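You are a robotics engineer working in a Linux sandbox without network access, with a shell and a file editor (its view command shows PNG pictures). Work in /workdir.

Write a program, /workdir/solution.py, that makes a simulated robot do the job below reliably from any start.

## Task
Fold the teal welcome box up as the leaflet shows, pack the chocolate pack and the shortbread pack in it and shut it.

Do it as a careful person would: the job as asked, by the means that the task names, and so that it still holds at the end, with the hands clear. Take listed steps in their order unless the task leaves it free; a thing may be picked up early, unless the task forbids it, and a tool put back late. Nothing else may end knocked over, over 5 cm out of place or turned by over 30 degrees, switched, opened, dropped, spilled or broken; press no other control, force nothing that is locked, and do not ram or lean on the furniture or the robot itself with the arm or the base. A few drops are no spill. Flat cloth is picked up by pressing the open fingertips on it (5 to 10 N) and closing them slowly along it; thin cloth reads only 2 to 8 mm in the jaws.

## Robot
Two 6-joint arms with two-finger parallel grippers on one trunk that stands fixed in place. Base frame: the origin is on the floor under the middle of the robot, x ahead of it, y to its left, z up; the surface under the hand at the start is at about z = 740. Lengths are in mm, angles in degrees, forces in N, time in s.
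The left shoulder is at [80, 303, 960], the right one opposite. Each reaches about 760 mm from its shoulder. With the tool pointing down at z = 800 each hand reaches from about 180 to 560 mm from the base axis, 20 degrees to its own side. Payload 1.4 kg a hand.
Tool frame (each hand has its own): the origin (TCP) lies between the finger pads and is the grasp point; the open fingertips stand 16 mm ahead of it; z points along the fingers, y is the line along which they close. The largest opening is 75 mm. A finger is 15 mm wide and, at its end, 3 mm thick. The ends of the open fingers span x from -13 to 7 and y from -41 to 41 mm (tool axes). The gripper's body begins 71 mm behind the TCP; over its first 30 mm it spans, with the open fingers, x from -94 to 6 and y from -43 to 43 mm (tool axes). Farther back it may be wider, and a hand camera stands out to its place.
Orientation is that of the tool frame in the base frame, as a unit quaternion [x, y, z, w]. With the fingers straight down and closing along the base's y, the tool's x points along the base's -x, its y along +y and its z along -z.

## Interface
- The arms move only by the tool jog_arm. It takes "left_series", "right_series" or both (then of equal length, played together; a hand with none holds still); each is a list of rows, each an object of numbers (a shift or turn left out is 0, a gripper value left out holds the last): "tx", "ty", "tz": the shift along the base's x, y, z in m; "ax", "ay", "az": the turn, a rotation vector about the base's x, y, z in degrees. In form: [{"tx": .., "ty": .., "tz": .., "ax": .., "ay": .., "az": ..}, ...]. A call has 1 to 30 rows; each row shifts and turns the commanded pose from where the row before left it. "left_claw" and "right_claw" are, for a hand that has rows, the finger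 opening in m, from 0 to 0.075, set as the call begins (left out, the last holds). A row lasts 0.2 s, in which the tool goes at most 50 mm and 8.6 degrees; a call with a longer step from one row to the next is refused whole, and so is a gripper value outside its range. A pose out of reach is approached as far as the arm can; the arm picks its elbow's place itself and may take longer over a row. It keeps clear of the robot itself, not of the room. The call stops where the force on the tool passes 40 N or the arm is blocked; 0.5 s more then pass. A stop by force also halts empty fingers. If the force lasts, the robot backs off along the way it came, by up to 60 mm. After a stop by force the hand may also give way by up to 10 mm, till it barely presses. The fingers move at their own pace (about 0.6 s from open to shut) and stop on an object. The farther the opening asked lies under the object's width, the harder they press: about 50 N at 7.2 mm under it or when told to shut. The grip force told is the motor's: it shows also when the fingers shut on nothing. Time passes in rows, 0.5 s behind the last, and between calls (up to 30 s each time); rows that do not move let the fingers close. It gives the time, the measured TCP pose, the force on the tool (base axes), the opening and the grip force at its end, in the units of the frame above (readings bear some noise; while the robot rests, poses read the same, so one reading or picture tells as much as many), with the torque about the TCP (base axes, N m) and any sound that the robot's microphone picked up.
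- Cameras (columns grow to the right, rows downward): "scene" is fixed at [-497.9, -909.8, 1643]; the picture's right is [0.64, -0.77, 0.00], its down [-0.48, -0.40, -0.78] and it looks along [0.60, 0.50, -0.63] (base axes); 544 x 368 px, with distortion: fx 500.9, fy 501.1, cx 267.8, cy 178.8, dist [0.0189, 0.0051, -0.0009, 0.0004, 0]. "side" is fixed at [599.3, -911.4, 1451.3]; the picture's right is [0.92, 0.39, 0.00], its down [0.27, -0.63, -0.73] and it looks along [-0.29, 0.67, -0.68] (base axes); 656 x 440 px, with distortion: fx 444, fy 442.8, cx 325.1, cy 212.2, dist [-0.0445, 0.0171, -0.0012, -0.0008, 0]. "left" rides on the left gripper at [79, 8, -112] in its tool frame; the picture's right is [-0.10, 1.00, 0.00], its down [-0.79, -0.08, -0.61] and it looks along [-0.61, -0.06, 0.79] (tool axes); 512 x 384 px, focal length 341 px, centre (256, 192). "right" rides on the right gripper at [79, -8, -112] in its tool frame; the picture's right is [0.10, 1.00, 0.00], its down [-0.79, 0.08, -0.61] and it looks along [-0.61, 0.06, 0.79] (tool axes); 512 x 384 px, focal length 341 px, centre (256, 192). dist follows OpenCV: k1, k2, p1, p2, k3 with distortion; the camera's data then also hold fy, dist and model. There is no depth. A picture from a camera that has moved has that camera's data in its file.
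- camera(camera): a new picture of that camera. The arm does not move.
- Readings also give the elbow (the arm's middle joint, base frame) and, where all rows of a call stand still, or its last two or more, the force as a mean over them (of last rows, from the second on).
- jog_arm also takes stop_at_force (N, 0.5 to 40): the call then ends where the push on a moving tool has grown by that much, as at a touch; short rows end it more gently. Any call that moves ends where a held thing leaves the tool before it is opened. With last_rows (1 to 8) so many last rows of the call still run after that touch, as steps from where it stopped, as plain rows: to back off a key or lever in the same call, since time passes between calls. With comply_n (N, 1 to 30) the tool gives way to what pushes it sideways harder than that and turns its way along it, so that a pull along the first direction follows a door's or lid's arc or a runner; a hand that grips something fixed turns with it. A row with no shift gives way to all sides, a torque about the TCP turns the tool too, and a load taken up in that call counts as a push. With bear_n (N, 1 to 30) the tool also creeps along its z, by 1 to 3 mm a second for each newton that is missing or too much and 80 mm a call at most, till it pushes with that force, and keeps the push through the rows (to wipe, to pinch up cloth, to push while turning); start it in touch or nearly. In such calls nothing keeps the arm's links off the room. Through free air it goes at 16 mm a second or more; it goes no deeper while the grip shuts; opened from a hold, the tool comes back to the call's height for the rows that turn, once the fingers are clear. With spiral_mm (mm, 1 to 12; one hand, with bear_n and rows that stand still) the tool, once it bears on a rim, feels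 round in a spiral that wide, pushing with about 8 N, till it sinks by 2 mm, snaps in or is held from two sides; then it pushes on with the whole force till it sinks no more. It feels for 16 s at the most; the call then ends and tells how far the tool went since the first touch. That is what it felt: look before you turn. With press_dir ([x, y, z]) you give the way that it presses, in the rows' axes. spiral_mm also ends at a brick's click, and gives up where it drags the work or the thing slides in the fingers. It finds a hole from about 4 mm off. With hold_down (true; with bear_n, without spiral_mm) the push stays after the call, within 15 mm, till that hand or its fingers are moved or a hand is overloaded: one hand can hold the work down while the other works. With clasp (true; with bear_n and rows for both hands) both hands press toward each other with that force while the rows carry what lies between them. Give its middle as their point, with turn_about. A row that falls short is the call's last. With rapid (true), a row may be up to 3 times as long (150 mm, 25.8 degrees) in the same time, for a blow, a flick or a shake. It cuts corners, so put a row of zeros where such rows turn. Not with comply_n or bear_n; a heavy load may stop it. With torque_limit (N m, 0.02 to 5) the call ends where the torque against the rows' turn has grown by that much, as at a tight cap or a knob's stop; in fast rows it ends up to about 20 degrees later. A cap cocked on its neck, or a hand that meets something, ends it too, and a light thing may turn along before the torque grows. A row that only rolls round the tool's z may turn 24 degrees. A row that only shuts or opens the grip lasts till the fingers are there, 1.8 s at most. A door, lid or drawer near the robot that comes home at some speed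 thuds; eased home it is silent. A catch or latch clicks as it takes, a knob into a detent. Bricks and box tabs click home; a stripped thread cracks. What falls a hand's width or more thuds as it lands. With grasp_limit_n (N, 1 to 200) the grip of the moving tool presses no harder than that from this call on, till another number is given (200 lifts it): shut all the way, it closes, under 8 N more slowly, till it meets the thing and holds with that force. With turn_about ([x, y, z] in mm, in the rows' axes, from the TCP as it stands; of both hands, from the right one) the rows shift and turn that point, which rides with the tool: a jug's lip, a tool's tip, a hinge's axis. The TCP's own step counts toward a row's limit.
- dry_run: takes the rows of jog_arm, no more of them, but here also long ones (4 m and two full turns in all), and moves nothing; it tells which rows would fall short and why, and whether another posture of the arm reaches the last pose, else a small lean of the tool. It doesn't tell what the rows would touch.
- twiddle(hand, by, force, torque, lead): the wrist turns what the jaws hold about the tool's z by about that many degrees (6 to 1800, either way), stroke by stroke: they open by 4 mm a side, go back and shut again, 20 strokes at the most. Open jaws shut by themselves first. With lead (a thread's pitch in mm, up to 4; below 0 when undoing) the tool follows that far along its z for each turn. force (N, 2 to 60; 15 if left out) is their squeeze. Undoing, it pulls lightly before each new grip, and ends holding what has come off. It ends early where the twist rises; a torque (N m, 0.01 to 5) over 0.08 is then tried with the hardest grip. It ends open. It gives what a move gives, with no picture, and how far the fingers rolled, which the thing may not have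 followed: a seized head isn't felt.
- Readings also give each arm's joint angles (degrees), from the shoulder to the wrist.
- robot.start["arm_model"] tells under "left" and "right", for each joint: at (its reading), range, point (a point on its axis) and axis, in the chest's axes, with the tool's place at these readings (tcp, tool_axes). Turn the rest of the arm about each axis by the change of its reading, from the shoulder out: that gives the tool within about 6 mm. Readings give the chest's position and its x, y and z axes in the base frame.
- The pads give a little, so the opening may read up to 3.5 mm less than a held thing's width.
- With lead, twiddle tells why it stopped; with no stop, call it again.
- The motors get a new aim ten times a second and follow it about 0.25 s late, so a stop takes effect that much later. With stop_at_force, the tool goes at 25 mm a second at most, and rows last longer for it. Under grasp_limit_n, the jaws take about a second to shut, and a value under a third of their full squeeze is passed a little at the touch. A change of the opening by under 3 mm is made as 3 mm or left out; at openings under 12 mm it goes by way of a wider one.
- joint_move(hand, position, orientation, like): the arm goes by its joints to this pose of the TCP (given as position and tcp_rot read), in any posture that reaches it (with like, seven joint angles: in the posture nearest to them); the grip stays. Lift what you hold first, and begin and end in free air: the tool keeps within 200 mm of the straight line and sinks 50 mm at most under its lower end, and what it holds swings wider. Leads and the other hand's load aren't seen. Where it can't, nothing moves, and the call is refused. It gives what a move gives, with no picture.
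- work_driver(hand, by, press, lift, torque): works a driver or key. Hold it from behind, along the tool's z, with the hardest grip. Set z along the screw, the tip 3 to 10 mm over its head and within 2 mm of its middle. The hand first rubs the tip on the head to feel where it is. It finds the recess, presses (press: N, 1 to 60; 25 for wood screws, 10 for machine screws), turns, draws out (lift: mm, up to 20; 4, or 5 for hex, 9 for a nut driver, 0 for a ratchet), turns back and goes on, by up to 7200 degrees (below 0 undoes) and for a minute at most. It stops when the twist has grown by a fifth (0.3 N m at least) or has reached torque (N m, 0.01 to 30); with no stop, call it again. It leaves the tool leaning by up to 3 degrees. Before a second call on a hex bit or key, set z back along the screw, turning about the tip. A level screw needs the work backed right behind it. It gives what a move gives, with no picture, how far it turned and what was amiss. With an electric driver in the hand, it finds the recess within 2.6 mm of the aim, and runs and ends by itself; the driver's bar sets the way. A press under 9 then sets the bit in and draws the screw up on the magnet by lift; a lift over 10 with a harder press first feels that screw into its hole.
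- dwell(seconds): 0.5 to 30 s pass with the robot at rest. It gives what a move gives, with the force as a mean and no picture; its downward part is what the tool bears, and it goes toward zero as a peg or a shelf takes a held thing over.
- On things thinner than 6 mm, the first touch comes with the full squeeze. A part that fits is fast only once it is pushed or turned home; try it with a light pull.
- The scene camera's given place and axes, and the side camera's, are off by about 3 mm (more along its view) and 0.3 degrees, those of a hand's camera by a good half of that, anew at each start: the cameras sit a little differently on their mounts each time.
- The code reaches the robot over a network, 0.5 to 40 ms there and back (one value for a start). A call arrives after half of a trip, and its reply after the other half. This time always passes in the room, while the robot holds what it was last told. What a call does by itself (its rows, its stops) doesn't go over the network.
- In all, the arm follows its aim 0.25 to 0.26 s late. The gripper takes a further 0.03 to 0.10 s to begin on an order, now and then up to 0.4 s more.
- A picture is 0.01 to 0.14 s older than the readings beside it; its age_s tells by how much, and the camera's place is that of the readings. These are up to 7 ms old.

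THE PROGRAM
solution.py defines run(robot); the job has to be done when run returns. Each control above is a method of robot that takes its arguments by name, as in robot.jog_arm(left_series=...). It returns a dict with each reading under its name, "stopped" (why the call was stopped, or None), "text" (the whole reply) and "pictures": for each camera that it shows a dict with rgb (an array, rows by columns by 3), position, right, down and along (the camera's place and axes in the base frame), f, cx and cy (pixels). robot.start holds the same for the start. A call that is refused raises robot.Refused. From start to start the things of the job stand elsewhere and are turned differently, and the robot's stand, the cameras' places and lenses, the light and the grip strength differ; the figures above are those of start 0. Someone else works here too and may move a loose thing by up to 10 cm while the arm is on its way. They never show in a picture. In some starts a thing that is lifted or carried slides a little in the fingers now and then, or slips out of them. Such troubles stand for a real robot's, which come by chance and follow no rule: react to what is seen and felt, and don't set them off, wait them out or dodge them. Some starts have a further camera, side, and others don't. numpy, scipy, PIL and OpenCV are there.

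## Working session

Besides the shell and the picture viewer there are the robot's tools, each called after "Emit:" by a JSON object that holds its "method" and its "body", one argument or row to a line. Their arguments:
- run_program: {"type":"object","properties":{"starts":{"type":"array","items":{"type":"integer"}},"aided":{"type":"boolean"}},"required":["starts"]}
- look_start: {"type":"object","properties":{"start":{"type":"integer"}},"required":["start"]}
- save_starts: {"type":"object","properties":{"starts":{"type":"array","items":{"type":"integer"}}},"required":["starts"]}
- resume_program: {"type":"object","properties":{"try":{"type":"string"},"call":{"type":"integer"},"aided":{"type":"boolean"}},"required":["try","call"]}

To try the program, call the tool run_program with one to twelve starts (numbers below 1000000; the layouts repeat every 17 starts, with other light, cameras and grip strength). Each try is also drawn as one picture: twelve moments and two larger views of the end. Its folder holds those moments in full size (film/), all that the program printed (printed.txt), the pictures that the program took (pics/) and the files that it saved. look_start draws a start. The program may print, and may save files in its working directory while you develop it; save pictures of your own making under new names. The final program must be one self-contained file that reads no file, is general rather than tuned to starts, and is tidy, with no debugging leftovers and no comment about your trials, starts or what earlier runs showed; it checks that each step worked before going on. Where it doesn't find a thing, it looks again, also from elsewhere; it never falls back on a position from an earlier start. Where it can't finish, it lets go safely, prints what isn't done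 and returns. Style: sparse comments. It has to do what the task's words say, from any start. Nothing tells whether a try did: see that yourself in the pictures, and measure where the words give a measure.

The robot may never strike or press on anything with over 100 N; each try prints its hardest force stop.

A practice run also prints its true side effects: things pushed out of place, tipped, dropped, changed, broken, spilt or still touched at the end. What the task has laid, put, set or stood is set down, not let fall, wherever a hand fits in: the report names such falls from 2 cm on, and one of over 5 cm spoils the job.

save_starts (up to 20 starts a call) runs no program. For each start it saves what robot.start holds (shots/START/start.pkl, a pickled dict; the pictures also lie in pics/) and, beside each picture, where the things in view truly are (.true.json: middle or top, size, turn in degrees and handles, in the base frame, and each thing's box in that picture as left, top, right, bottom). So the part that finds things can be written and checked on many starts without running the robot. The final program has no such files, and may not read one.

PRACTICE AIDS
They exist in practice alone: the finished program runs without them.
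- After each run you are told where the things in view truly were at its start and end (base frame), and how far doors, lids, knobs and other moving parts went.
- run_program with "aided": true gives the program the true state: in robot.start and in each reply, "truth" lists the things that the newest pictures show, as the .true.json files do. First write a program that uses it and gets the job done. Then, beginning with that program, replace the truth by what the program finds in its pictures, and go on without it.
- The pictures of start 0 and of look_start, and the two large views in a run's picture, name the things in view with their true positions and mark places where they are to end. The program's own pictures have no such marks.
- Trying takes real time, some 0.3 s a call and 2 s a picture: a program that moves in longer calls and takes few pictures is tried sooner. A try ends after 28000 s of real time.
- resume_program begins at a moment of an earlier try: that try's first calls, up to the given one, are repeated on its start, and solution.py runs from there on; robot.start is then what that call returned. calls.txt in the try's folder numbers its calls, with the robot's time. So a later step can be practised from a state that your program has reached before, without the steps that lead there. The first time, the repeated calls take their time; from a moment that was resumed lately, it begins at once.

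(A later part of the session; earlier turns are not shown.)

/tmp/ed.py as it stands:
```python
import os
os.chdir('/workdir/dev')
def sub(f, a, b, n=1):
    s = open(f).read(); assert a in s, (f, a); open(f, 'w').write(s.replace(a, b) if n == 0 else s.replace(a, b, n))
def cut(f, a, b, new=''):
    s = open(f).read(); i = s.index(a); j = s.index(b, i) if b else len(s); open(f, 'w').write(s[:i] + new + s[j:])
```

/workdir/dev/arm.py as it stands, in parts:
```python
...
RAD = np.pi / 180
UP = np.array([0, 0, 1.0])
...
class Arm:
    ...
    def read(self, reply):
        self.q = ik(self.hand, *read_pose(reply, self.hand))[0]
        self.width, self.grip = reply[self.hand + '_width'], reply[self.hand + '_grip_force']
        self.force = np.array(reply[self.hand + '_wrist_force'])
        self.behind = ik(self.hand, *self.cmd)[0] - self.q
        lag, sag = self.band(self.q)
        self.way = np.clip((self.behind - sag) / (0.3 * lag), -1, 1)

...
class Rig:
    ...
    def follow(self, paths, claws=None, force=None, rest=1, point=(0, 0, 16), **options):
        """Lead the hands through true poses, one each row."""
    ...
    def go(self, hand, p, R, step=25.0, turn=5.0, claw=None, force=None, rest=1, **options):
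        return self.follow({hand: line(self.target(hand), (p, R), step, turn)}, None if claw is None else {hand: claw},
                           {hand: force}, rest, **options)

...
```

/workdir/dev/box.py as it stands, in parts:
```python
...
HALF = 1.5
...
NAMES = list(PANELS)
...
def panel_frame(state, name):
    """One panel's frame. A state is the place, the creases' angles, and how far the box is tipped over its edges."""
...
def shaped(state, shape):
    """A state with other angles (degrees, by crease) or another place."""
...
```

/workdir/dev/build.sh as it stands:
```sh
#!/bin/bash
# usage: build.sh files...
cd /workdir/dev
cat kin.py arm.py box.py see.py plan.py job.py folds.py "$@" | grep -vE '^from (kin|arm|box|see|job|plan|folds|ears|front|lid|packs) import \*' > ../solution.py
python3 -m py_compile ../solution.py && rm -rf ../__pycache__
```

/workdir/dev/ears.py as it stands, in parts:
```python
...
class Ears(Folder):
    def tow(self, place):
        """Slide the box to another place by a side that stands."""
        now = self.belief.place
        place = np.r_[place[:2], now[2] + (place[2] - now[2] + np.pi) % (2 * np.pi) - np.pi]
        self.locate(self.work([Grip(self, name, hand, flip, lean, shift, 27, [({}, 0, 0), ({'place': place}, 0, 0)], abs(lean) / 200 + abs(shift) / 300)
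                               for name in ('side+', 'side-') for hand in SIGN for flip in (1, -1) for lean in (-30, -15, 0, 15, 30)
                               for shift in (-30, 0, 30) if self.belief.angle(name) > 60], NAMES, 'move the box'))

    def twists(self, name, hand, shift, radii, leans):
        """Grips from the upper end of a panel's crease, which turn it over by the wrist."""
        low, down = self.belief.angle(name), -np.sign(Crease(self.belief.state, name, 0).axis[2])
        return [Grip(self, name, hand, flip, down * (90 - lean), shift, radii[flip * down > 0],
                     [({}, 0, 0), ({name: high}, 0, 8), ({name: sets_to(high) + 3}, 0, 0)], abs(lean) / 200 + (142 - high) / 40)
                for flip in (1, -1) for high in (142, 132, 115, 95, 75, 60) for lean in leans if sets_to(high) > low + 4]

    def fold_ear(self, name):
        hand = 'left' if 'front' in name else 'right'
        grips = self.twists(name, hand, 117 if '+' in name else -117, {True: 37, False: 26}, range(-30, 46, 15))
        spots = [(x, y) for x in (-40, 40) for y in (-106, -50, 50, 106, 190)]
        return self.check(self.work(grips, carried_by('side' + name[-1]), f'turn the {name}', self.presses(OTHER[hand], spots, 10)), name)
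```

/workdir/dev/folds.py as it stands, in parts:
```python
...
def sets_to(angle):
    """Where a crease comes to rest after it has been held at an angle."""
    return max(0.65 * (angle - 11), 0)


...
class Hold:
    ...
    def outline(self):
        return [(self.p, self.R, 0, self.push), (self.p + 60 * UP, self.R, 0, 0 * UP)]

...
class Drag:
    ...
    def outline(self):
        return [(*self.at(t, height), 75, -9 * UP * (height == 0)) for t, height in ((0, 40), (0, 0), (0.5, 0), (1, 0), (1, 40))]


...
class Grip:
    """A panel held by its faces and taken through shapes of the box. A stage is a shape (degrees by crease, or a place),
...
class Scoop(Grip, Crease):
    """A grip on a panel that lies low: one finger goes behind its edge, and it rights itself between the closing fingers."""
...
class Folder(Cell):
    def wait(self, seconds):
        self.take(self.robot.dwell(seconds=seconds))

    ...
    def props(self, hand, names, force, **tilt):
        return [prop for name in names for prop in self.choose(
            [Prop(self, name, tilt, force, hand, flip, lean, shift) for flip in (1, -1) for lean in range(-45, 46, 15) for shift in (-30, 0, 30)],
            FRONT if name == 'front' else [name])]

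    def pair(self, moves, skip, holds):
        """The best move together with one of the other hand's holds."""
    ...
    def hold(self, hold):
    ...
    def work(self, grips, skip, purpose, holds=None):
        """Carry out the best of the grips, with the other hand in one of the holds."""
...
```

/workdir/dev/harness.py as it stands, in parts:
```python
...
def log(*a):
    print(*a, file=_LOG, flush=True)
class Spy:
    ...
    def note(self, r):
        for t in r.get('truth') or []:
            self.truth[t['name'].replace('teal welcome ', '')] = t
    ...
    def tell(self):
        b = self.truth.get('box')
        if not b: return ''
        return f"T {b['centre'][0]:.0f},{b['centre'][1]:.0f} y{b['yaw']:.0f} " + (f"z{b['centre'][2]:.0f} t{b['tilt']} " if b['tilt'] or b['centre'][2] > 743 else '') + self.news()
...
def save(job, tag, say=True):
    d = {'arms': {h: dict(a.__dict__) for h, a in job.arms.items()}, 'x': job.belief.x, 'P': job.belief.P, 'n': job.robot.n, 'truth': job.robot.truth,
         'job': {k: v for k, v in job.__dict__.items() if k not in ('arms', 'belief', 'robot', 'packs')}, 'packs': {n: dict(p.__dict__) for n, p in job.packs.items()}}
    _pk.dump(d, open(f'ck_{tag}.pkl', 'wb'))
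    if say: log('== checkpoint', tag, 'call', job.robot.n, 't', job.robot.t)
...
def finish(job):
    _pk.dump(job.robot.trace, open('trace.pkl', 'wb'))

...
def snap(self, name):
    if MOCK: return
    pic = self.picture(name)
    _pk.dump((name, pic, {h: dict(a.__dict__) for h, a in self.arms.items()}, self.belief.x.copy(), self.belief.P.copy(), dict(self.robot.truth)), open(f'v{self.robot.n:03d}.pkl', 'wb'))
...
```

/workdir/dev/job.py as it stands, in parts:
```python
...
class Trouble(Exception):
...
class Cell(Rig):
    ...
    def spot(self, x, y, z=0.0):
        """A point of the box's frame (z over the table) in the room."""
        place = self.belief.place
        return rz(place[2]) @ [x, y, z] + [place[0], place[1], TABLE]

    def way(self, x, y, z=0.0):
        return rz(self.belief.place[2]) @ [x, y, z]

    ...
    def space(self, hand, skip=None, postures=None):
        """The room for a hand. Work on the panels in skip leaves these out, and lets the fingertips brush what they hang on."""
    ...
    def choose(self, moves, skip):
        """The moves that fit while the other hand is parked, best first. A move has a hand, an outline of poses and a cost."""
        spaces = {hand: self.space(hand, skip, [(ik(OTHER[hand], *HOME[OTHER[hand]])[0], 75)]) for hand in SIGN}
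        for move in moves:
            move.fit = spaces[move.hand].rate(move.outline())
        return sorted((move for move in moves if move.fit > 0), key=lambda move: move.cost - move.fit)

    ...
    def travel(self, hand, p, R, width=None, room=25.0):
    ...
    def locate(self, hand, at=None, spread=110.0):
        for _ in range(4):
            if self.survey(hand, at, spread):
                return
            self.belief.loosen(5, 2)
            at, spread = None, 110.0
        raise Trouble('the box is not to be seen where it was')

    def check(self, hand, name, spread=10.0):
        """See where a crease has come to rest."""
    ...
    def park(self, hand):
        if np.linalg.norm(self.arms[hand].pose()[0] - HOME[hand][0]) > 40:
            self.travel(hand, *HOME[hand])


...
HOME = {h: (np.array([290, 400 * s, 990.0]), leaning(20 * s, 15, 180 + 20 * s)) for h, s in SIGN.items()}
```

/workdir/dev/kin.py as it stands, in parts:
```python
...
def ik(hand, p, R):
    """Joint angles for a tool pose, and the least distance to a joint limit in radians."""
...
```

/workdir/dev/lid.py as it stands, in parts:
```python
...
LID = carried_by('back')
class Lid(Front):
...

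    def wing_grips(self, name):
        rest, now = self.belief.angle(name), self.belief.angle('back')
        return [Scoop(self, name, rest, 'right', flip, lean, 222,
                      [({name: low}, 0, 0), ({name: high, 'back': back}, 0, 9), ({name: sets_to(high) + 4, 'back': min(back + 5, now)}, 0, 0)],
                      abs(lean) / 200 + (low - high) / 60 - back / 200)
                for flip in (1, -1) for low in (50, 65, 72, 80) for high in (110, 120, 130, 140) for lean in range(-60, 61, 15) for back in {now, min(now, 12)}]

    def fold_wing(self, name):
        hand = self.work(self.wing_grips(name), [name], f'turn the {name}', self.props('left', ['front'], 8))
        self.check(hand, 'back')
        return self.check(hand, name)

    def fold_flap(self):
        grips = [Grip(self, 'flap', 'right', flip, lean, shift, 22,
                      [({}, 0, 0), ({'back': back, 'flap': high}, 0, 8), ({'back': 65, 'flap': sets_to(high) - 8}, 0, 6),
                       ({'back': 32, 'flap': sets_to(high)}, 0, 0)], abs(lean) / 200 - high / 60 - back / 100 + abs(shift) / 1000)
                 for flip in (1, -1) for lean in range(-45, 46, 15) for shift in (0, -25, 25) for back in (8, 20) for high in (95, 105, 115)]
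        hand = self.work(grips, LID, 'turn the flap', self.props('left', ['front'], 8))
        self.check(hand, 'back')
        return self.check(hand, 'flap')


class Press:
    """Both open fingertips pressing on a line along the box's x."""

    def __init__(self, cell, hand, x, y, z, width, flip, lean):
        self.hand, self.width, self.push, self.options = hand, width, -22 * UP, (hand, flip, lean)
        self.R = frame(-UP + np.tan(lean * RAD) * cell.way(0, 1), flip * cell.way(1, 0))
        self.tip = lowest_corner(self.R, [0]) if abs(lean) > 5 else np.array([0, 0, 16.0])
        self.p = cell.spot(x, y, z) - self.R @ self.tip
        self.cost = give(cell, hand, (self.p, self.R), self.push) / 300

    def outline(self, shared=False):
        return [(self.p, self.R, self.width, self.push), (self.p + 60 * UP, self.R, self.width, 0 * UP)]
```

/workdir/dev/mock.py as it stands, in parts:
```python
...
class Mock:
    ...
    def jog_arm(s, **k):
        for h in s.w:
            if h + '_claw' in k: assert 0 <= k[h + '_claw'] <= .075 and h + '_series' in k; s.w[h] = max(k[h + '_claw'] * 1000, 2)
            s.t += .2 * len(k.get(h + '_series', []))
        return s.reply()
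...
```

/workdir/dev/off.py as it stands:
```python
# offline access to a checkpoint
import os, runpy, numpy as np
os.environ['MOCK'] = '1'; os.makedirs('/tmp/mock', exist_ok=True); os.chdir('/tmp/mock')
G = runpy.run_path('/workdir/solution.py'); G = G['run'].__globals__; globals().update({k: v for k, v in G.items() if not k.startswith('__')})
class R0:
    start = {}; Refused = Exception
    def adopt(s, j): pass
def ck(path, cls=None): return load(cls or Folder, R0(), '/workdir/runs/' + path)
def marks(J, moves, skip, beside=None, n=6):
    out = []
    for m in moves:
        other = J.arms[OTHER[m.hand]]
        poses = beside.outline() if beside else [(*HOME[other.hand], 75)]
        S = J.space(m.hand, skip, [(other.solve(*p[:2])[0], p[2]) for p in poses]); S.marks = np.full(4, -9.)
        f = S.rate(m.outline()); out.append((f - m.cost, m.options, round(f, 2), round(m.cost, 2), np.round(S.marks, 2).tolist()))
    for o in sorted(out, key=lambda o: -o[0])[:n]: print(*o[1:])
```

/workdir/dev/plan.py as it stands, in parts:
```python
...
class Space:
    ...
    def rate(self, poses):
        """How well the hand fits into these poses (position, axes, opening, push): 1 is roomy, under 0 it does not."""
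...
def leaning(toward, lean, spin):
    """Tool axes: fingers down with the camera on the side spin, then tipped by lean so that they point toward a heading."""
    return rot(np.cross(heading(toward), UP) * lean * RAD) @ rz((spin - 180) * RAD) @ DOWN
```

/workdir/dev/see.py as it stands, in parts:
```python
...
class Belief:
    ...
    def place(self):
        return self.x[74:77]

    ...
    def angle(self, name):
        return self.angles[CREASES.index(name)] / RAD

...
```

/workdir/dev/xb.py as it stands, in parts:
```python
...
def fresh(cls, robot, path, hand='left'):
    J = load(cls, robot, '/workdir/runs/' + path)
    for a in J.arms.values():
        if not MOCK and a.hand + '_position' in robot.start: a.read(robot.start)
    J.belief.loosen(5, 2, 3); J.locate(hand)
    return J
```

```bash
cd /workdir/runs; grep -hE "bend the (wing|flap)|hold of the (wing|flap)|seen (wing|flap)| over|turn the (wing|flap)" 03[6-9]_start10/log.txt 040_start10/log.txt | sed 's/ T \([0-9]*,-*[0-9]*\) y/ \1 y/' | cut -c1-130 | head -60
```

```text
132 bend the wing-  ('right', 1, 12, 222, 36, 34) 1 360,-28 y179 side-=7 inner=11 flap=21 wing-=22
144  over 47 13 in -35.3 -2.8 out 31.5 12.6 w 65.6 g 0.0 F 21 360,-28 y179 wing-=38
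145  over 58 18 in -34.4 -2.7 out 27.8 17.9 w 62.5 g 0.0 F 20 360,-28 y179 wing-=47
146  over 67 23 in -33.4 -2.7 out 24.0 21.8 w 59.4 g 0.0 F 19 360,-28 y179 wing-=55
147  over 75 27 in -33.3 -3.0 out 19.5 24.0 w 56.3 g 0.1 F 19 360,-28 y179 wing-=61
148  over 89 33 in -31.5 -3.6 out 12.1 26.1 w 49.7 g 0.1 F 15 357,-25 y178 wing-=57
149  over 101 36 in -30.5 -3.9 out 5.7 23.3 w 42.2 g 0.0 F 14 352,-22 y177 wing-=48
151  over 111 36 in -29.6 -2.4 out 1.1 21.0 w 35.6 g 2.9 F 13 349,-21 y176 wing-=43
153  over 120 36 in -28.9 -1.4 out -0.5 20.7 w 33.0 g 13.7 F 14 349,-20 y176 
155  over 131 36 in -26.5 2.9 out -3.2 21.5 w 26.8 g 15.8 F 16 348,-19 y176 wing-=45
157  over 147 36 in -24.1 6.8 out -5.5 22.2 w 21.1 g 17.7 F 16 348,-19 y175 wing-=46
159  over 154 36 in -37.6 -3.9 out -24.3 6.0 w 13.6 g 0.1 F 15 342,-17 y173 z751 t6 wing-=6
161  over 155 36 in -37.5 -3.9 out -25.7 4.9 w 11.7 g 0.1 F 15 342,-17 y173 z748 t4 wing-=4
208  over 50 19 in -27.2 -3.1 out 37.0 19.0 w 64.9 g 0.1 F 22 336,-18 y173 side-=43
209  over 61 25 in -26.7 -3.5 out 31.0 25.4 w 61.6 g 0.0 F 20 336,-18 y173 side-=53
210  over 71 32 in -25.7 -3.4 out 25.4 30.0 w 58.1 g 0.1 F 17 335,-18 y173 side-=59
211  over 79 36 in -25.0 -3.6 out 20.9 31.6 w 54.8 g 0.1 F 17 331,-18 y174 
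212  over 89 36 in -23.6 -3.3 out 17.3 28.4 w 48.8 g 0.0 F 15 319,-18 y174 side-=29
213  over 98 36 in -23.3 -3.6 out 12.2 23.7 w 41.8 g 0.0 F 15 319,-18 y174 
214  over 106 36 in -23.2 -3.3 out 7.7 20.6 w 36.1 g 0.1 F 15 319,-18 y174 
216  over 114 36 in -23.3 -3.4 out 2.0 16.1 w 29.0 g 0.1 F 14 319,-19 y174 
218  over 122 36 in -24.0 -3.4 out -4.0 11.8 w 22.2 g 0.1 F 14 319,-19 y174 
220  over 137 36 in -23.7 -3.1 out -9.1 8.0 w 15.4 g 0.0 F 14 318,-19 y174 
222  over 138 36 in -23.0 -2.8 out -10.0 7.2 w 13.4 g 0.0 F 14 318,-19 y174 
295  over 48 19 in -22.1 -1.6 out 39.9 19.4 w 62.5 g 0.1 F 18 405,-26 y179 side+=40
296  over 60 27 in -21.1 -2.0 out 34.4 26.5 w 59.4 g 0.0 F 19 405,-26 y179 side+=50
297  over 71 35 in -20.2 -2.3 out 28.2 31.4 w 55.9 g 0.0 F 18 407,-26 y179 side+=54
298  over 78 36 in -18.5 -2.3 out 26.6 30.9 w 53.0 g 1.2 F 19 409,-27 y179 side+=52
299  over 88 36 in -16.1 -2.7 out 23.3 26.8 w 46.2 g 0.4 F 19 417,-29 y179 side+=42
300  over 97 36 in -13.2 -0.0 out 21.9 27.2 w 41.4 g 6.0 F 20 417,-29 y179 
301  over 105 36 in -10.8 3.8 out 19.2 27.6 w 35.2 g 6.5 F 22 419,-30 y179 side+=44
303  over 113 36 in -8.5 -2.8 out 14.4 15.6 w 26.4 g 0.0 F 18 421,-32 y179 z754 t8 side+=8 back=2
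305  over 121 36 in -8.1 -2.8 out 9.5 11.0 w 19.4 g 0.1 F 20 421,-32 y179 z754 t8 
307  over 136 36 in -7.3 -3.4 out 5.4 6.6 w 13.2 g 0.1 F 19 421,-32 y179 z753 t7 
309  over 137 36 in -7.4 -3.2 out 2.9 4.9 w 10.1 g 0.0 F 19 421,-32 y179 z753 t7 
321 bend the wing+  ('right', 1, 12, 205, 36, 7) 0.98 422,-32 y179 
346 bend the wing+  ('right', -1, 12, 222, 30, 34) 1 420,-32 y178 
360  over 48 16 in -27.0 -1.4 out 33.0 15.5 w 59.4 g 0.4 F 16 420,-32 y178 wing+=40
361  over 60 23 in -26.9 -1.8 out 27.8 21.2 w 56.3 g 0.2 F 18 420,-32 y178 wing+=49
362  over 70 28 in -25.6 -2.2 out 23.4 25.0 w 53.0 g 0.0 F 18 420,-32 y179 wing+=53
363  over 78 30 in -23.4 -2.7 out 21.3 24.1 w 49.1 g 0.0 F 18 422,-31 y179 wing+=46
364  over 89 30 in -21.6 -2.5 out 16.9 21.2 w 42.2 g 0.1 F 18 424,-30 y-180 wing+=24
365  over 99 30 in -20.8 -2.4 out 12.6 18.1 w 36.3 g 0.1 F 19 424,-30 y-180 
366  over 108 30 in -20.2 -2.9 out 7.7 14.1 w 29.7 g 0.0 F 18 424,-30 y-180 
368  over 117 30 in -19.6 -2.8 out 3.2 11.3 w 23.8 g 0.0 F 16 424,-30 y-180 
370  over 135 30 in -19.4 -2.8 out -1.6 8.2 w 18.0 g 0.0 F 17 423,-30 y180 
372  over 154 30 in -19.0 -2.9 out -6.9 4.6 w 11.2 g 0.1 F 17 423,-30 y180 
374  over 155 30 in -18.7 -2.8 out -9.6 2.9 w 7.7 g 0.1 F 18 423,-30 y180 
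132 take hold of the wing-  ('right', 1, 0, 222, 80, 130) 1 360,-28 y179 side-=7 inner=11 flap=21 wing-=22
   seen wing- 77 true 76
155 bend the wing-  ('right', 1, 12, 222, 36, 34) 1 363,-27 y180 
166  over 100 in -35.6 -3.7 out 0.8 22.8 w 42.0 g 0.1 F 17 363,-27 y180 wing-=93
168  over 112 in -34.7 -3.9 out -4.6 18.0 w 34.3 g 0.1 F 16 363,-27 y180 wing-=104
170  over 123 in -33.8 -3.9 out -10.4 13.2 w 26.0 g 0.0 F 16 363,-27 y180 wing-=115
172  over 135 in -33.5 -3.8 out -14.5 10.0 w 20.5 g 0.1 F 15 363,-27 y180 wing-=122
174  over 146 in -33.2 -3.9 out -17.5 7.6 w 16.5 g 0.1 F 15 363,-27 y180 wing-=129
176  over 158 in -32.5 -3.8 out -20.9 4.6 w 11.4 g 0.5 F 14 363,-26 y180 wing-=144
   seen wing- 87 true 86
189 bend the wing-  ('right', 1, 12, 222, 36, 34) 1 361,-26 y179 
200  over 100 in -38.8 -3.8 out -2.6 21.4 w 41.1 g 0.2 F 17 362,-26 y179 wing-=103
```

```bash
cd /workdir/dev && cat > /tmp/t3.py <<'E'
exec(open('/workdir/dev/off.py').read())
import itertools, sys
J = ck('056_start10/ck_back.pkl', Lid)
name = sys.argv[1]
for x, y, yaw in itertools.product((400, 430, 460), (-20, 40, 100), (150, 165, 180, 195) if name == 'wing+' else (150, 165)):
    J.belief.place[:] = [x, y, yaw * RAD]
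    S = J.space('right', [name], [(ik('left', *HOME['left'])[0], 75)])
    row = []
    for low, high in ((50, 105), (60, 105), (70, 105), (60, 125), (70, 135)):
        best = (-1, 0, 0)
        for flip in (1, -1):
            for lean in range(-60, 61, 15):
                m = Scoop(J, name, 0, 'right', flip, lean, 222, [({name: low}, 0, 0), ({name: high}, 0, 8), ({name: sets_to(high) + 3}, 0, 0)], 0)
                best = max(best, (round(S.rate(m.outline()), 2), flip, lean))
        row.append('%4.2f %2d %3d' % best if best[0] > 0 else '     -     ')
    if any('.' in r for r in row): print(name, x, y, yaw, '|'.join(row))
E
python3 /tmp/t3.py wing+ > /tmp/a.txt & python3 /tmp/t3.py wing- > /tmp/b.txt; wait; cat /tmp/a.txt /tmp/b.txt
```

```text
wing+ 400 -20 180      -     |     -     |0.59  1  30|     -     |0.54 -1  60
wing+ 400 -20 195 0.80  1  30|1.00  1  30|1.00  1  15|     -     |     -     
wing+ 400 40 180      -     |     -     |0.71 -1  60|     -     |0.54 -1  60
wing+ 400 40 195 0.68  1  30|1.00  1  30|1.00 -1  30|     -     |     -     
wing+ 400 100 180      -     |     -     |0.70 -1  60|     -     |0.54 -1  60
wing+ 400 100 195 0.58  1  45|1.00 -1  45|1.00 -1  45|0.52 -1  60|     -     
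wing+ 430 -20 180 0.48  1  45|0.62  1  30|1.00 -1  45|0.56 -1  45|0.50 -1  60
wing+ 430 -20 195 1.00  1  30|1.00  1  30|0.99  1  15|     -     |     -     
wing+ 430 40 180 0.34  1  45|0.74 -1  60|1.00 -1  60|0.74 -1  60|0.54 -1  60
wing+ 430 40 195 1.00  1  30|1.00  1  30|0.93 -1  30|     -     |     -     
wing+ 430 100 180      -     |0.84 -1  60|1.00 -1  60|0.84 -1  60|0.54 -1  60
wing+ 430 100 195 1.00 -1  45|1.00 -1  45|1.00 -1  45|0.07 -1  60|     -     
wing+ 460 -20 150      -     |     -     |0.34 -1   0|     -     |0.14 -1  15
wing+ 460 -20 165      -     |0.34 -1  45|1.00 -1  30|0.34 -1  45|0.88 -1  45
wing+ 460 -20 180 0.76 -1  15|1.00 -1  30|1.00 -1  45|0.39 -1  60|0.18 -1  60
wing+ 460 -20 195 0.80  1  30|0.80  1  30|0.73  1  15|     -     |     -     
wing+ 460 40 150      -     |     -     |0.23 -1  15|     -     |0.14 -1  15
wing+ 460 40 165      -     |0.39 -1  60|1.00 -1  45|0.39 -1  60|1.00 -1  45
wing+ 460 40 180 0.61 -1  60|1.00 -1  60|1.00 -1  60|1.00 -1  60|0.54 -1  60
wing+ 460 40 195 0.76  1  30|0.76  1  30|0.72  1  30|     -     |     -     
wing+ 460 100 150      -     |     -     |0.25 -1  15|     -     |0.04 -1  15
wing+ 460 100 165      -     |0.38 -1  60|1.00 -1  60|0.38 -1  60|1.00 -1  45
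wing+ 460 100 180 0.86 -1  60|1.00 -1  60|1.00 -1  60|1.00 -1  60|0.54 -1  60
wing+ 460 100 195 0.76 -1  45|0.76 -1  45|0.76 -1  45|     -     |     -     
wing- 400 -20 150 1.00  1 -60|1.00  1 -45|1.00  1 -45|1.00  1 -45|0.98  1 -30
wing- 400 -20 165 0.02  1 -60|0.74  1 -60|0.74  1 -60|0.77  1 -60|0.77  1 -45
wing- 400 40 150 1.00  1 -45|1.00  1 -45|1.00  1 -45|1.00  1 -45|1.00  1 -30
wing- 400 40 165 0.57  1 -60|1.00  1 -60|1.00  1 -60|1.00  1 -60|0.95  1 -45
wing- 400 100 150 1.00  1 -45|1.00  1 -45|1.00  1 -45|1.00  1 -45|1.00  1 -30
wing- 400 100 165 1.00  1 -60|1.00  1 -60|1.00  1 -60|1.00  1 -60|1.00  1 -45
wing- 430 -20 150 1.00  1 -60|1.00  1 -60|1.00  1 -60|1.00  1 -60|0.92  1 -45
wing- 430 -20 165      -     |0.33  1 -60|0.43  1 -60|0.33  1 -60|0.54  1 -60
wing- 430 40 150 1.00  1 -60|1.00  1 -45|1.00  1 -45|1.00  1 -45|1.00  1 -45
wing- 430 40 165      -     |0.82  1 -60|0.93  1 -60|0.82  1 -60|0.54  1 -60
wing- 430 100 150 1.00  1 -60|1.00  1 -45|1.00  1 -45|1.00  1 -45|1.00  1 -45
wing- 430 100 165      -     |0.83  1 -60|1.00  1 -60|0.83  1 -60|0.54  1 -60
wing- 460 -20 150 1.00  1 -60|1.00  1 -60|1.00  1 -60|1.00  1 -60|1.00  1 -45
wing- 460 -20 165      -     |     -     |     -     |     -     |0.54  1 -60
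wing- 460 40 150 1.00  1 -60|1.00  1 -60|1.00  1 -60|1.00  1 -60|1.00  1 -45
wing- 460 40 165      -     |     -     |0.50  1 -60|     -     |0.54  1 -60
wing- 460 100 150 1.00  1 -60|1.00  1 -45|1.00  1 -45|1.00  1 -45|1.00  1 -45
wing- 460 100 165      -     |     -     |0.73  1 -60|     -     |0.54  1 -60
```

```bash
cd /workdir/dev && python3 - <<'E'
exec(open('/tmp/ed.py').read())
cut('ears.py', '    def tow', '    def twists', '''    def tow(self, place):
        """Slide the box to another place by a wall that stands."""
        now = self.belief.place
        place = np.r_[place[:2], now[2] + (place[2] - now[2] + np.pi) % (2 * np.pi) - np.pi]
        walls = ['front'] if self.belief.angle('inner') > 70 else [name for name in ('side+', 'side-') if self.belief.angle(name) > 60]
        self.locate(self.work([Grip(self, name, hand, flip, lean, shift, 25, [({}, 0, 0), ({'place': place}, 0, 0)], abs(lean) / 200 + abs(shift) / 300)
                               for name in walls for hand in SIGN for flip in (1, -1) for lean in (-30, -15, 0, 15, 30)
                               for shift in (-30, 0, 30)], NAMES, 'move the box'))

    def arranged(self, make, skip, places):
        """The moves that make gives once the box stands where one of them fits well: here, or at one of the places."""
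        here, fits = self.belief.place.copy(), []
        places = [here] + [np.array([x, y, yaw * RAD]) for x, y, yaw in places]
        for place in places:
            self.belief.place[:] = place
            fits.append(max([0] + [min(move.fit, 0.6) for move in self.choose(make(), skip)]))
            if fits[-1] == 0.6:
                break
        self.belief.place[:] = here
        self.note('arranged', None, np.round(fits, 2))
        if np.argmax(fits):
            self.tow(places[np.argmax(fits)])
        return make()

''')
cut('lid.py', '    def wing_grips', 'class Press', '''    def fold_wing(self, name):
        def grips():
            rest = self.belief.angle(name)
            return [Scoop(self, name, rest, 'right', flip, lean, 222, [({name: low}, 0, 0), ({name: high}, 0, 9), ({name: sets_to(high) + 4}, 0, 0)],
                          abs(lean) / 200 + (low - high) / 60)
                    for flip in (1, -1) for low in (50, 60) for high in (105, 120, 135) for lean in range(-60, 61, 15)]
        places = [(415, 20, 193), (400, 20, 197), (440, 20, 185)] if name == 'wing+' else [(400, 30, 158), (400, 30, 150)]
        hand = self.work(self.arranged(grips, [name], places), [name], f'turn the {name}', self.props('left', ['front'], 8))
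        self.check(hand, 'back')
        return self.check(hand, name)

    def fold_flap(self):
        def grips():
            rest = self.belief.angle('flap')
            return [Scoop(self, 'flap', rest, 'right', flip, lean, shift,
                          [({'flap': low}, 0, 0), ({'back': 50, 'flap': rest}, 0, 0), ({'back': 90}, 0, 8), ({'back': 50}, 0, 0),
                           ({'back': back, 'flap': high}, 0, 8), ({'back': 40, 'flap': sets_to(high) + 3}, 0, 0)],
                          abs(lean) / 200 + (low - high - back) / 60 + abs(shift) / 1000)
                    for flip in (1, -1) for lean in range(-45, 46, 15) for shift in (0, -25, 25) for low in (20, 40)
                    for back, high in ((35, 110), (25, 110), (25, 95))]
        hand = self.work(self.arranged(grips, ['flap'], [(400, 10, 180), (400, 40, 170)]), ['flap'], 'turn the flap', self.props('left', ['front'], 8))
        self.check(hand, 'back')
        return self.check(hand, 'flap')


''')
sub('mock.py', "s.w[h] = max(k[h + '_claw'] * 1000, 2)", "s.w[h] = 9 if k[h + '_claw'] == .003 else max(k[h + '_claw'] * 1000, 2)")
E
cat > x16.py <<'E'
def run(robot):
    J = fresh(Lid, robot, '056_start10/ck_back.pkl'); robot = J.robot
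    try:
        for name in ('wing+', 'wing-'):
            for k in range(2):
                if J.belief.angle(name) < 50: J.fold_wing(name)
        save(J, 'wings')
        J.fold_flap()
        J.park('left'); J.park('right'); J.snap('scene'); log(robot.tell()); save(J, 'all')
    except Trouble as e: log(e)
    finally: finish(J)
E
./build.sh ears.py front.py lid.py harness.py xb.py x16.py && python3 mock.py; grep -vE 'stage|shut|tipped' /tmp/mock/log.txt | cut -c1-130
```

```text
mock calls 88 sim 155 real 29
519 arranged  [0.  0.6] T 403,9 y179 side+=89 side-=89 fear+=90 fear-=90 bear+=84 bear-=83 front=89 top=87 inner=92 back=27
519 move the box  ('left', -1, 0, 0, {'place': array([415. ,  20. ,   3.4])}) 1 T 403,9 y179 
526 pair  ('right', 1, 30, 222, {'wing+': 105}) 0.73 ('left', -1, 0, 0, {}) 0.73 T 403,9 y179 
546 arranged  [0.  0.6] T 403,9 y179 
546 move the box  ('left', -1, 0, 0, {'place': array([400. ,  30. ,   2.8])}) 1 T 403,9 y179 
554 pair  ('right', 1, -45, 222, {'wing-': 135}) 0.8 ('left', -1, 0, 0, {}) 0.79 T 403,9 y179 
== checkpoint wings call 573 t 90.8
573 arranged  [0.5 0.6] T 403,9 y179 
573 move the box  ('left', -1, 0, 0, {'place': array([400. ,  10. ,   3.1])}) 1 T 403,9 y179 
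581 pair  ('right', 1, -45, 0, {'back': 50, 'flap': np.float64(9.347952224334715e-05)}) 1 ('left', -1, 0, 0, {}) 0.79 T 403,9 y179
T 403,9 y179 
== checkpoint all call 606 t 154.79999999999995
```

Emit:
{"method": "resume_program", "body": {
  "try": "056_start10",
  "call": 518,
  "aided": true
}}

```text
start 10: the program ran to its end; ended at 1217 s after 92 calls; force stops 0; side effects: none; picture: runs/057_start10/film.png
truly, at the start (base frame, mm): teal welcome box middle [354.0, -43.0, 741.0], turned 177.0 degrees; chocolate pack middle [479.0, 314.0, 749.0], turned 81.0 degrees; teal welcome box inside top [354.0, -45.0, 743.0], turned 177.0 degrees; shortbread pack middle [265.0, 203.0, 750.0], turned 0.0 degrees; teal welcome box right side middle [238.0, -37.0, 741.0], turned to 0.0 degrees (shut 90.0, open 0.0); teal welcome box inner wall middle [363.0, 118.0, 741.0], turned to 0.0 degrees (shut 90.0, open 0.0); teal welcome box right front ear middle [244.0, 70.0, 741.0], turned to -0.0 degrees (shut 90.0, open 0.0); teal welcome box wall top middle [362.0, 91.0, 741.0], turned to -0.0 degrees (shut 90.0, open 0.0); teal welcome box right back ear middle [232.0, -142.0, 741.0], turned to 0.0 degrees (shut 90.0, open 0.0); teal welcome box front wall middle [360.0, 63.0, 741.0], turned to -0.0 degrees (shut 90.0, open 0.0); teal welcome box back wall middle [348.0, -150.0, 741.0], turned to -0.0 degrees (shut 90.0, open 0.0); teal welcome box left side middle [470.0, -50.0, 741.0], turned to 0.0 degrees (shut 90.0, open 0.0); teal welcome box right lid wing middle [237.0, -248.0, 741.0], turned to 0.0 degrees (shut 90.0, open 0.0); teal welcome box left front ear middle [476.0, 57.0, 741.0], turned to -0.0 degrees (shut 90.0, open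 0.0); teal welcome box left back ear middle [464.0, -155.0, 741.0], turned to 0.0 degrees (shut 90.0, open 0.0); teal welcome box lid middle [342.0, -250.0, 741.0], turned to 0.0 degrees (shut 90.0, open 0.0)
truly, at the end (base frame, mm): teal welcome box middle [398.0, 25.0, 741.0], turned 158.0 degrees; chocolate pack middle [479.0, 314.0, 749.0], turned 81.0 degrees; teal welcome box inside top [397.0, 23.0, 743.0], turned 158.0 degrees; shortbread pack middle [265.0, 203.0, 750.0], turned 0.0 degrees; teal welcome box lid flap middle [303.0, -204.0, 877.0], turned to 54.3 degrees (shut 90.0, open 0.0); teal welcome box left lid wing middle [414.0, -173.0, 830.0], turned to 78.5 degrees (shut 90.0, open 0.0); teal welcome box lid middle [327.0, -146.0, 813.0], turned to -0.4 degrees (shut 90.0, open 0.0); teal welcome box right lid wing middle [241.0, -103.0, 829.0], turned to 60.6 degrees (shut 90.0, open 0.0); teal welcome box right front ear middle [370.0, 121.0, 766.0], turned to 89.6 degrees (shut 90.0, open 0.0); teal welcome box wall top middle [428.0, 97.0, 791.0], turned to 84.9 degrees (shut 90.0, open 0.0); teal welcome box front wall middle [429.0, 100.0, 766.0], turned to 89.4 degrees (shut 90.0, open 0.0); teal welcome box inner wall middle [426.0, 94.0, 767.0], turned to 94.2 degrees (shut 90.0, open 0.0); teal welcome box right side middle [313.0, 60.0, 766.0], turned to 89.3 degrees (shut 90.0, open 0.0); teal welcome box back wall middle [359.0, -69.0, 756.0], turned to 35.1 degrees (shut 90.0, open 0.0); teal welcome box left back ear middle [426.0, -75.0, 766.0], turned to 84.3 degrees (shut 90.0, open 0.0); teal welcome box right back ear middle [307.0, -25.0, 766.0], turned to 84.5 degrees (shut 90.0, open 0.0)
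truly, parts that move: teal welcome box right side turns from 90 (shut) to 0 (open) degrees: 0 at the start, 0 to 89.5 on the way, 89.3 at the end; teal welcome box inner wall turns from 90 (shut) to 0 (open) degrees: 0 at the start, 0 to 95.5 on the way, 94.2 at the end; teal welcome box right front ear turns from 90 (shut) to 0 (open) degrees: -0 at the start, -0 to 90 on the way, 89.6 at the end; teal welcome box wall top turns from 90 (shut) to 0 (open) degrees: -0 at the start, -0 to 93 on the way, 84.9 at the end; teal welcome box right back ear turns from 90 (shut) to 0 (open) degrees: 0 at the start, 0 to 89 on the way, 84.5 at the end; teal welcome box front wall turns from 90 (shut) to 0 (open) degrees: -0 at the start, -0 to 90.5 on the way, 89.4 at the end; teal welcome box back wall turns from 90 (shut) to 0 (open) degrees: -0 at the start, -0.6 to 82.4 on the way, 35.1 at the end; teal welcome box left side turns from 90 (shut) to 0 (open) degrees: 0 at the start, 0 to 89.5 on the way, 89.1 at the end
```

```bash
cd /workdir; dev/M 150 100
```

```text
057_start10
520 arranged [0. 0.6] 403,9 y179 
520 move the box ('left', -1, 0, 0, {'place': array([415. , 20. , 3.4])}) 1 403,9 y179 
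523 shut tip [ 5.9 -80.5 27.1] w 8.8 40.9 403,13 y179 
524 stage 1 tip [ 9.5 -83.9 27.2] w 8.8 418,18 y-167 
528 pair ('right', 1, 30, 222, {'wing+': 105}) 0.71 ('left', -1, 0, 0, {}) 0.71 418,18 y-167 
531 shut tip [ 4. -80.2 26.6] w 8.8 40.3 418,18 y-167 inner=94
532 tipped tip [ 5.1 -76.6 25.3] w 9.0 [3.5 1.7 0. ] 420,16 y-168 inner=92
537 shut tip [102.8 201.2 74.1] w 2.2 58.0 419,12 y-167 bear-=80 back=23 lid=2 wing+=50
538 stage 1 tip [ 78.7 198.3 80.4] w 2.2 420,12 y-167 bear-=82 back=27 lid=-2 wing+=104
540 stage 2 tip [100.2 197.2 79.4] w 2.0 419,11 y-168 wing+=66
 seen back 27 true 27 in 4 ck 549
 seen wing+ 60 true 61 in 2 ck 551
551 arranged [0. 0.6] 416,19 y-168 
551 move the box ('left', -1, 0, 0, {'place': array([400. , 30. , 2.8])}) 1 416,19 y-168 
555 shut tip [ 3.3 -81.6 26.9] w 8.8 40.6 416,21 y-168 inner=95
556 stage 1 tip [-30.7 -78.4 27.1] w 8.8 405,28 y158 
560 pair ('right', 1, -45, 222, {'wing-': 135}) 0.81 ('left', -1, 0, 0, {}) 0.78 405,28 y158 
563 shut tip [ 5.4 -80.5 25.8] w 8.8 41.3 405,28 y158 
564 tipped tip [ 5.9 -75. 24.2] w 9.0 [ 2.6 -0.7 0.3] 404,26 y158 top=87
569 shut tip [-95.3 203.6 72.3] w 2.2 58.1 401,25 y157 bear-=80 inner=93 back=22 lid=0 wing-=60
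570 stage 1 tip [-68.3 208.7 71.4] w 2.2 400,21 y158 bear-=82 back=27 lid=-7 wing-=132
572 stage 2 tip [-90.7 202.9 80.9] w 2.0 401,20 y158 back=29 wing-=85
 seen back 26 true 27 in 2 ck 579
 seen wing- 78 true 79 in 2 ck 581
== checkpoint wings call 581 t 1134.1
581 arranged [0.6] 401,25 y158 
581 pair ('right', 1, -15, -25, {'back': 50, 'flap': (-0.1)}) 0.64 ('left', -1, 0, 0, {}) 0.64 401,25 y158 
585 shut tip [ 5.7 -78.9 25.3] w 8.8 40.8 401,26 y158 inner=96
586 tipped tip [ 6.8 -76.7 23.6] w 9.0 [ 2.9 -0.9 0.5] 401,25 y158 top=88 inner=93
591 shut tip [-31.9 274.8 109.9] w 2.0 57.6 400,22 y158 lid=4 flap=37
592 stage 1 tip [-29.7 235.2 166.6] w 2.0 399,22 y158 bear+=86 bear-=86 flap=2
593 stage 2 tip [-32.4 92. 226.6] w 2.0 399,21 y158 bear+=89 back=82 lid=7 flap=0
595 stage 3 tip [-30.2 233.8 170.1] w 2.0 399,21 y158 bear+=86 lid=1
596 stage 4 tip [-32.1 257.6 106.9] w 2.0 399,20 y158 bear+=84 bear-=82 flap=94
598 stage 5 tip [-30.2 238.6 154. ] w 2.0 398,20 y158 bear-=85 flap=56
 seen back 35 true 82 in 2 ck 605
 seen flap 54 true 54 in 2 ck 607
T 398,25 y158 back=35
== checkpoint all call 610 t 1216.6
```

```bash
cd /workdir/dev && cat > shut.py <<'E'
from lid import *


class Poke:
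    """Shut fingertips that keep their direction and touch the box at one point after another."""

    def __init__(self, cell, hand, toward, turn, lean, spin):
        ahead = cell.belief.place[2] / RAD + toward + turn
        self.hand, self.R, self.options = hand, leaning(ahead, lean, ahead + spin), (hand, turn, lean, spin)
        self.cost = abs(turn) / 150

    def pose(self, point, way, force=0.0):
        corners = np.array([(x, y, 16.0) for x in (-5, 6) for y in (-3, 3)]) @ self.R.T
        nearness = np.exp(corners @ way)
        return point - nearness @ corners / nearness.sum(), self.R, force * way


class Shut(Poke):
    """The push on the lid's outer face; the angle counts from the table behind the box."""
    reach = 130.0

    def __init__(self, cell, hand, turn, lean, spin):
        super().__init__(cell, hand, -90, turn, lean, spin)
        self.state, self.start = cell.belief.state, cell.belief.angle('back') + cell.belief.angle('lid')
        self.rest = cell.belief.angle('lid')
        self.cost += abs(lean - 35) / 100

    def shape(self, angle):
        back = min(angle - self.rest, 90)
        return shaped(self.state, {'back': back, 'lid': angle - back})

    def at(self, angle, gap=0.0, force=0.0):
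        R, t = panel_frame(self.shape(angle), 'lid')
        slope = self.R[:, 2] @ R[:, 2] / max(-self.R[:, 2] @ R[:, 1], 0.3)
        gap += (153 - self.reach) * max(0.2 - slope, 0)
        return self.pose(R @ [0, 130.6 + self.reach, -HALF - gap] + t, R[:, 2], force)

    def angle(self, arm):
        p, R = arm.pose()
        tip = p + R[:, 2] * 16
        angles = np.arange(self.start, 186, 0.5)
        return angles[np.argmin([np.linalg.norm(self.at(a)[0] + self.R[:, 2] * 16 - tip) for a in angles])]

    def outline(self, shared=False):
        angles = (130, 160, 168) if shared else np.linspace(self.start, 180, 6)
        return [(*self.at(self.start, 25)[:2], 0, 0 * UP)] * (not shared) + [
            (*self.at(a)[:2], 0, -10 * UP * (a == 180)) for a in angles]


class Tuck(Poke):
    """The fingertips that first hold the box by its front wall and then push the flap in."""

    def __init__(self, cell, hand, turn, lean, spin):
        super().__init__(cell, hand, 90, turn, lean, spin)
        self.cell, self.push, self.tip = cell, -10 * UP, np.array([0, 0, 16.0])
        self.p = self.pose(cell.spot(0, -78, 52.2), -UP)[0]
        self.cost += (55 - lean) / 100

    def at(self, y, z):
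        return self.pose(self.cell.spot(0, y, z), self.cell.way(0, 1))[:2]

    def stance(self):
        return [self.at(-62, 78)]

    def outline(self):
        return [(self.p, self.R, 0, self.push)] + [(*self.at(*point), 0, 0 * UP) for point in ((-130, 90), (-62, 78), (-66, 60))]


class Closer(Lid):
    def close(self):
        shut, tuck = self.pair([Shut(self, 'right', turn, lean, spin) for turn in range(-45, 46, 15) for lean in (25, 35, 45) for spin in (0, 90, 270)],
                               LID, self.choose([Tuck(self, 'left', turn, lean, spin) for turn in range(-45, 46, 15) for lean in (45, 55)
                                                 for spin in (0, 90, 270)], NAMES))
        hand, arm = shut.hand, self.arms[shut.hand]
        self.park(hand)
        self.hold(tuck)
        p, R, _ = shut.at(shut.start, 25)
        self.travel(hand, p - 40 * R[:, 2], R, 0)
        self.go(hand, p, R, 10)
        self.go(hand, *shut.at(shut.start)[:2], 8)
        for a, b in ((shut.start, 60), (60, 90), (90, 110), (110, 128)):
            self.follow({hand: [shut.at(angle, 0, 1.0 * (angle > 90)) for angle in np.arange(a + 2, b + 1, 2)]})
            self.note(f'lid {b}', hand, shut.angle(arm), arm.force)
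        self.follow({tuck.hand: [(tuck.p, tuck.R, share * tuck.push) for share in (0.5, 0)] + [tuck.at(y, z) for y, z in ((-82, 66), (-100, 78), (-130, 85))]})
        self.note('off', hand, shut.angle(arm))
        save(self, 'half')
        for b in (134, 140, 146, 152, 159):
            self.follow({hand: [shut.at(angle, 0, 1.0) for angle in np.linspace(b - 5, b, 4)]})
            self.note(f'lid {b}', hand, shut.angle(arm), arm.force)
        self.snap('left'); self.snap('side')
        if shut.angle(arm) < 152:
            raise Trouble('a wing is stuck')
        self.go(tuck.hand, *tuck.at(-105, 86), 10)
        for y, z in ((-85, 82), (-72, 78), (-62, 76)):
            self.go(tuck.hand, *tuck.at(y, z), 4)
            self.note('tuck', tuck.hand)
        for angle, y, z in ((163, -63, 70), (166, -65, 64), (169, -66, 60)):
            self.follow({hand: [shut.at(angle, 0, 1.0)] * 2, tuck.hand: [tuck.at(y, z)] * 2})
            self.note(f'both {angle}', tuck.hand, shut.angle(arm))
        self.follow({tuck.hand: [tuck.at(y, z) for y, z in ((-74, 62), (-90, 68), (-120, 85), (-150, 110))]})
        self.note('away', hand, shut.angle(arm))
        for force in (1, 4, 7, 10):
            self.follow({hand: [shut.at(180, 0, force)] * 2})
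            self.note(f'home {force}', hand, shut.angle(arm), arm.force, self.heard[-30:])
        self.wait(10)
        self.follow({hand: [shut.at(180, 0, 4)] + [shut.at(180, gap) for gap in (0, 15, 40, 70)]})
        self.note('free', hand)
        self.wait(20)
        self.note('later', hand)
E
sed -i 's/kin|arm|box|see|job|plan|folds|ears|front|lid|packs/kin|arm|box|see|job|plan|folds|ears|front|lid|packs|shut|table/' build.sh
cat > x17.py <<'E'
def run(robot):
    J = fresh(Closer, robot, '057_start10/ck_all.pkl'); robot = J.robot
    try:
        J.close()
        J.park('left'); J.park('right'); J.snap('scene'); log(robot.tell()); save(J, 'all')
    except Trouble as e: log(e)
    finally: finish(J)
E
./build.sh ears.py front.py lid.py shut.py harness.py xb.py x17.py && python3 mock.py; cut -c1-130 /tmp/mock/log.txt | head -12
```

```text
mock calls 1 sim 2 real 2
there is no room for both hands
```

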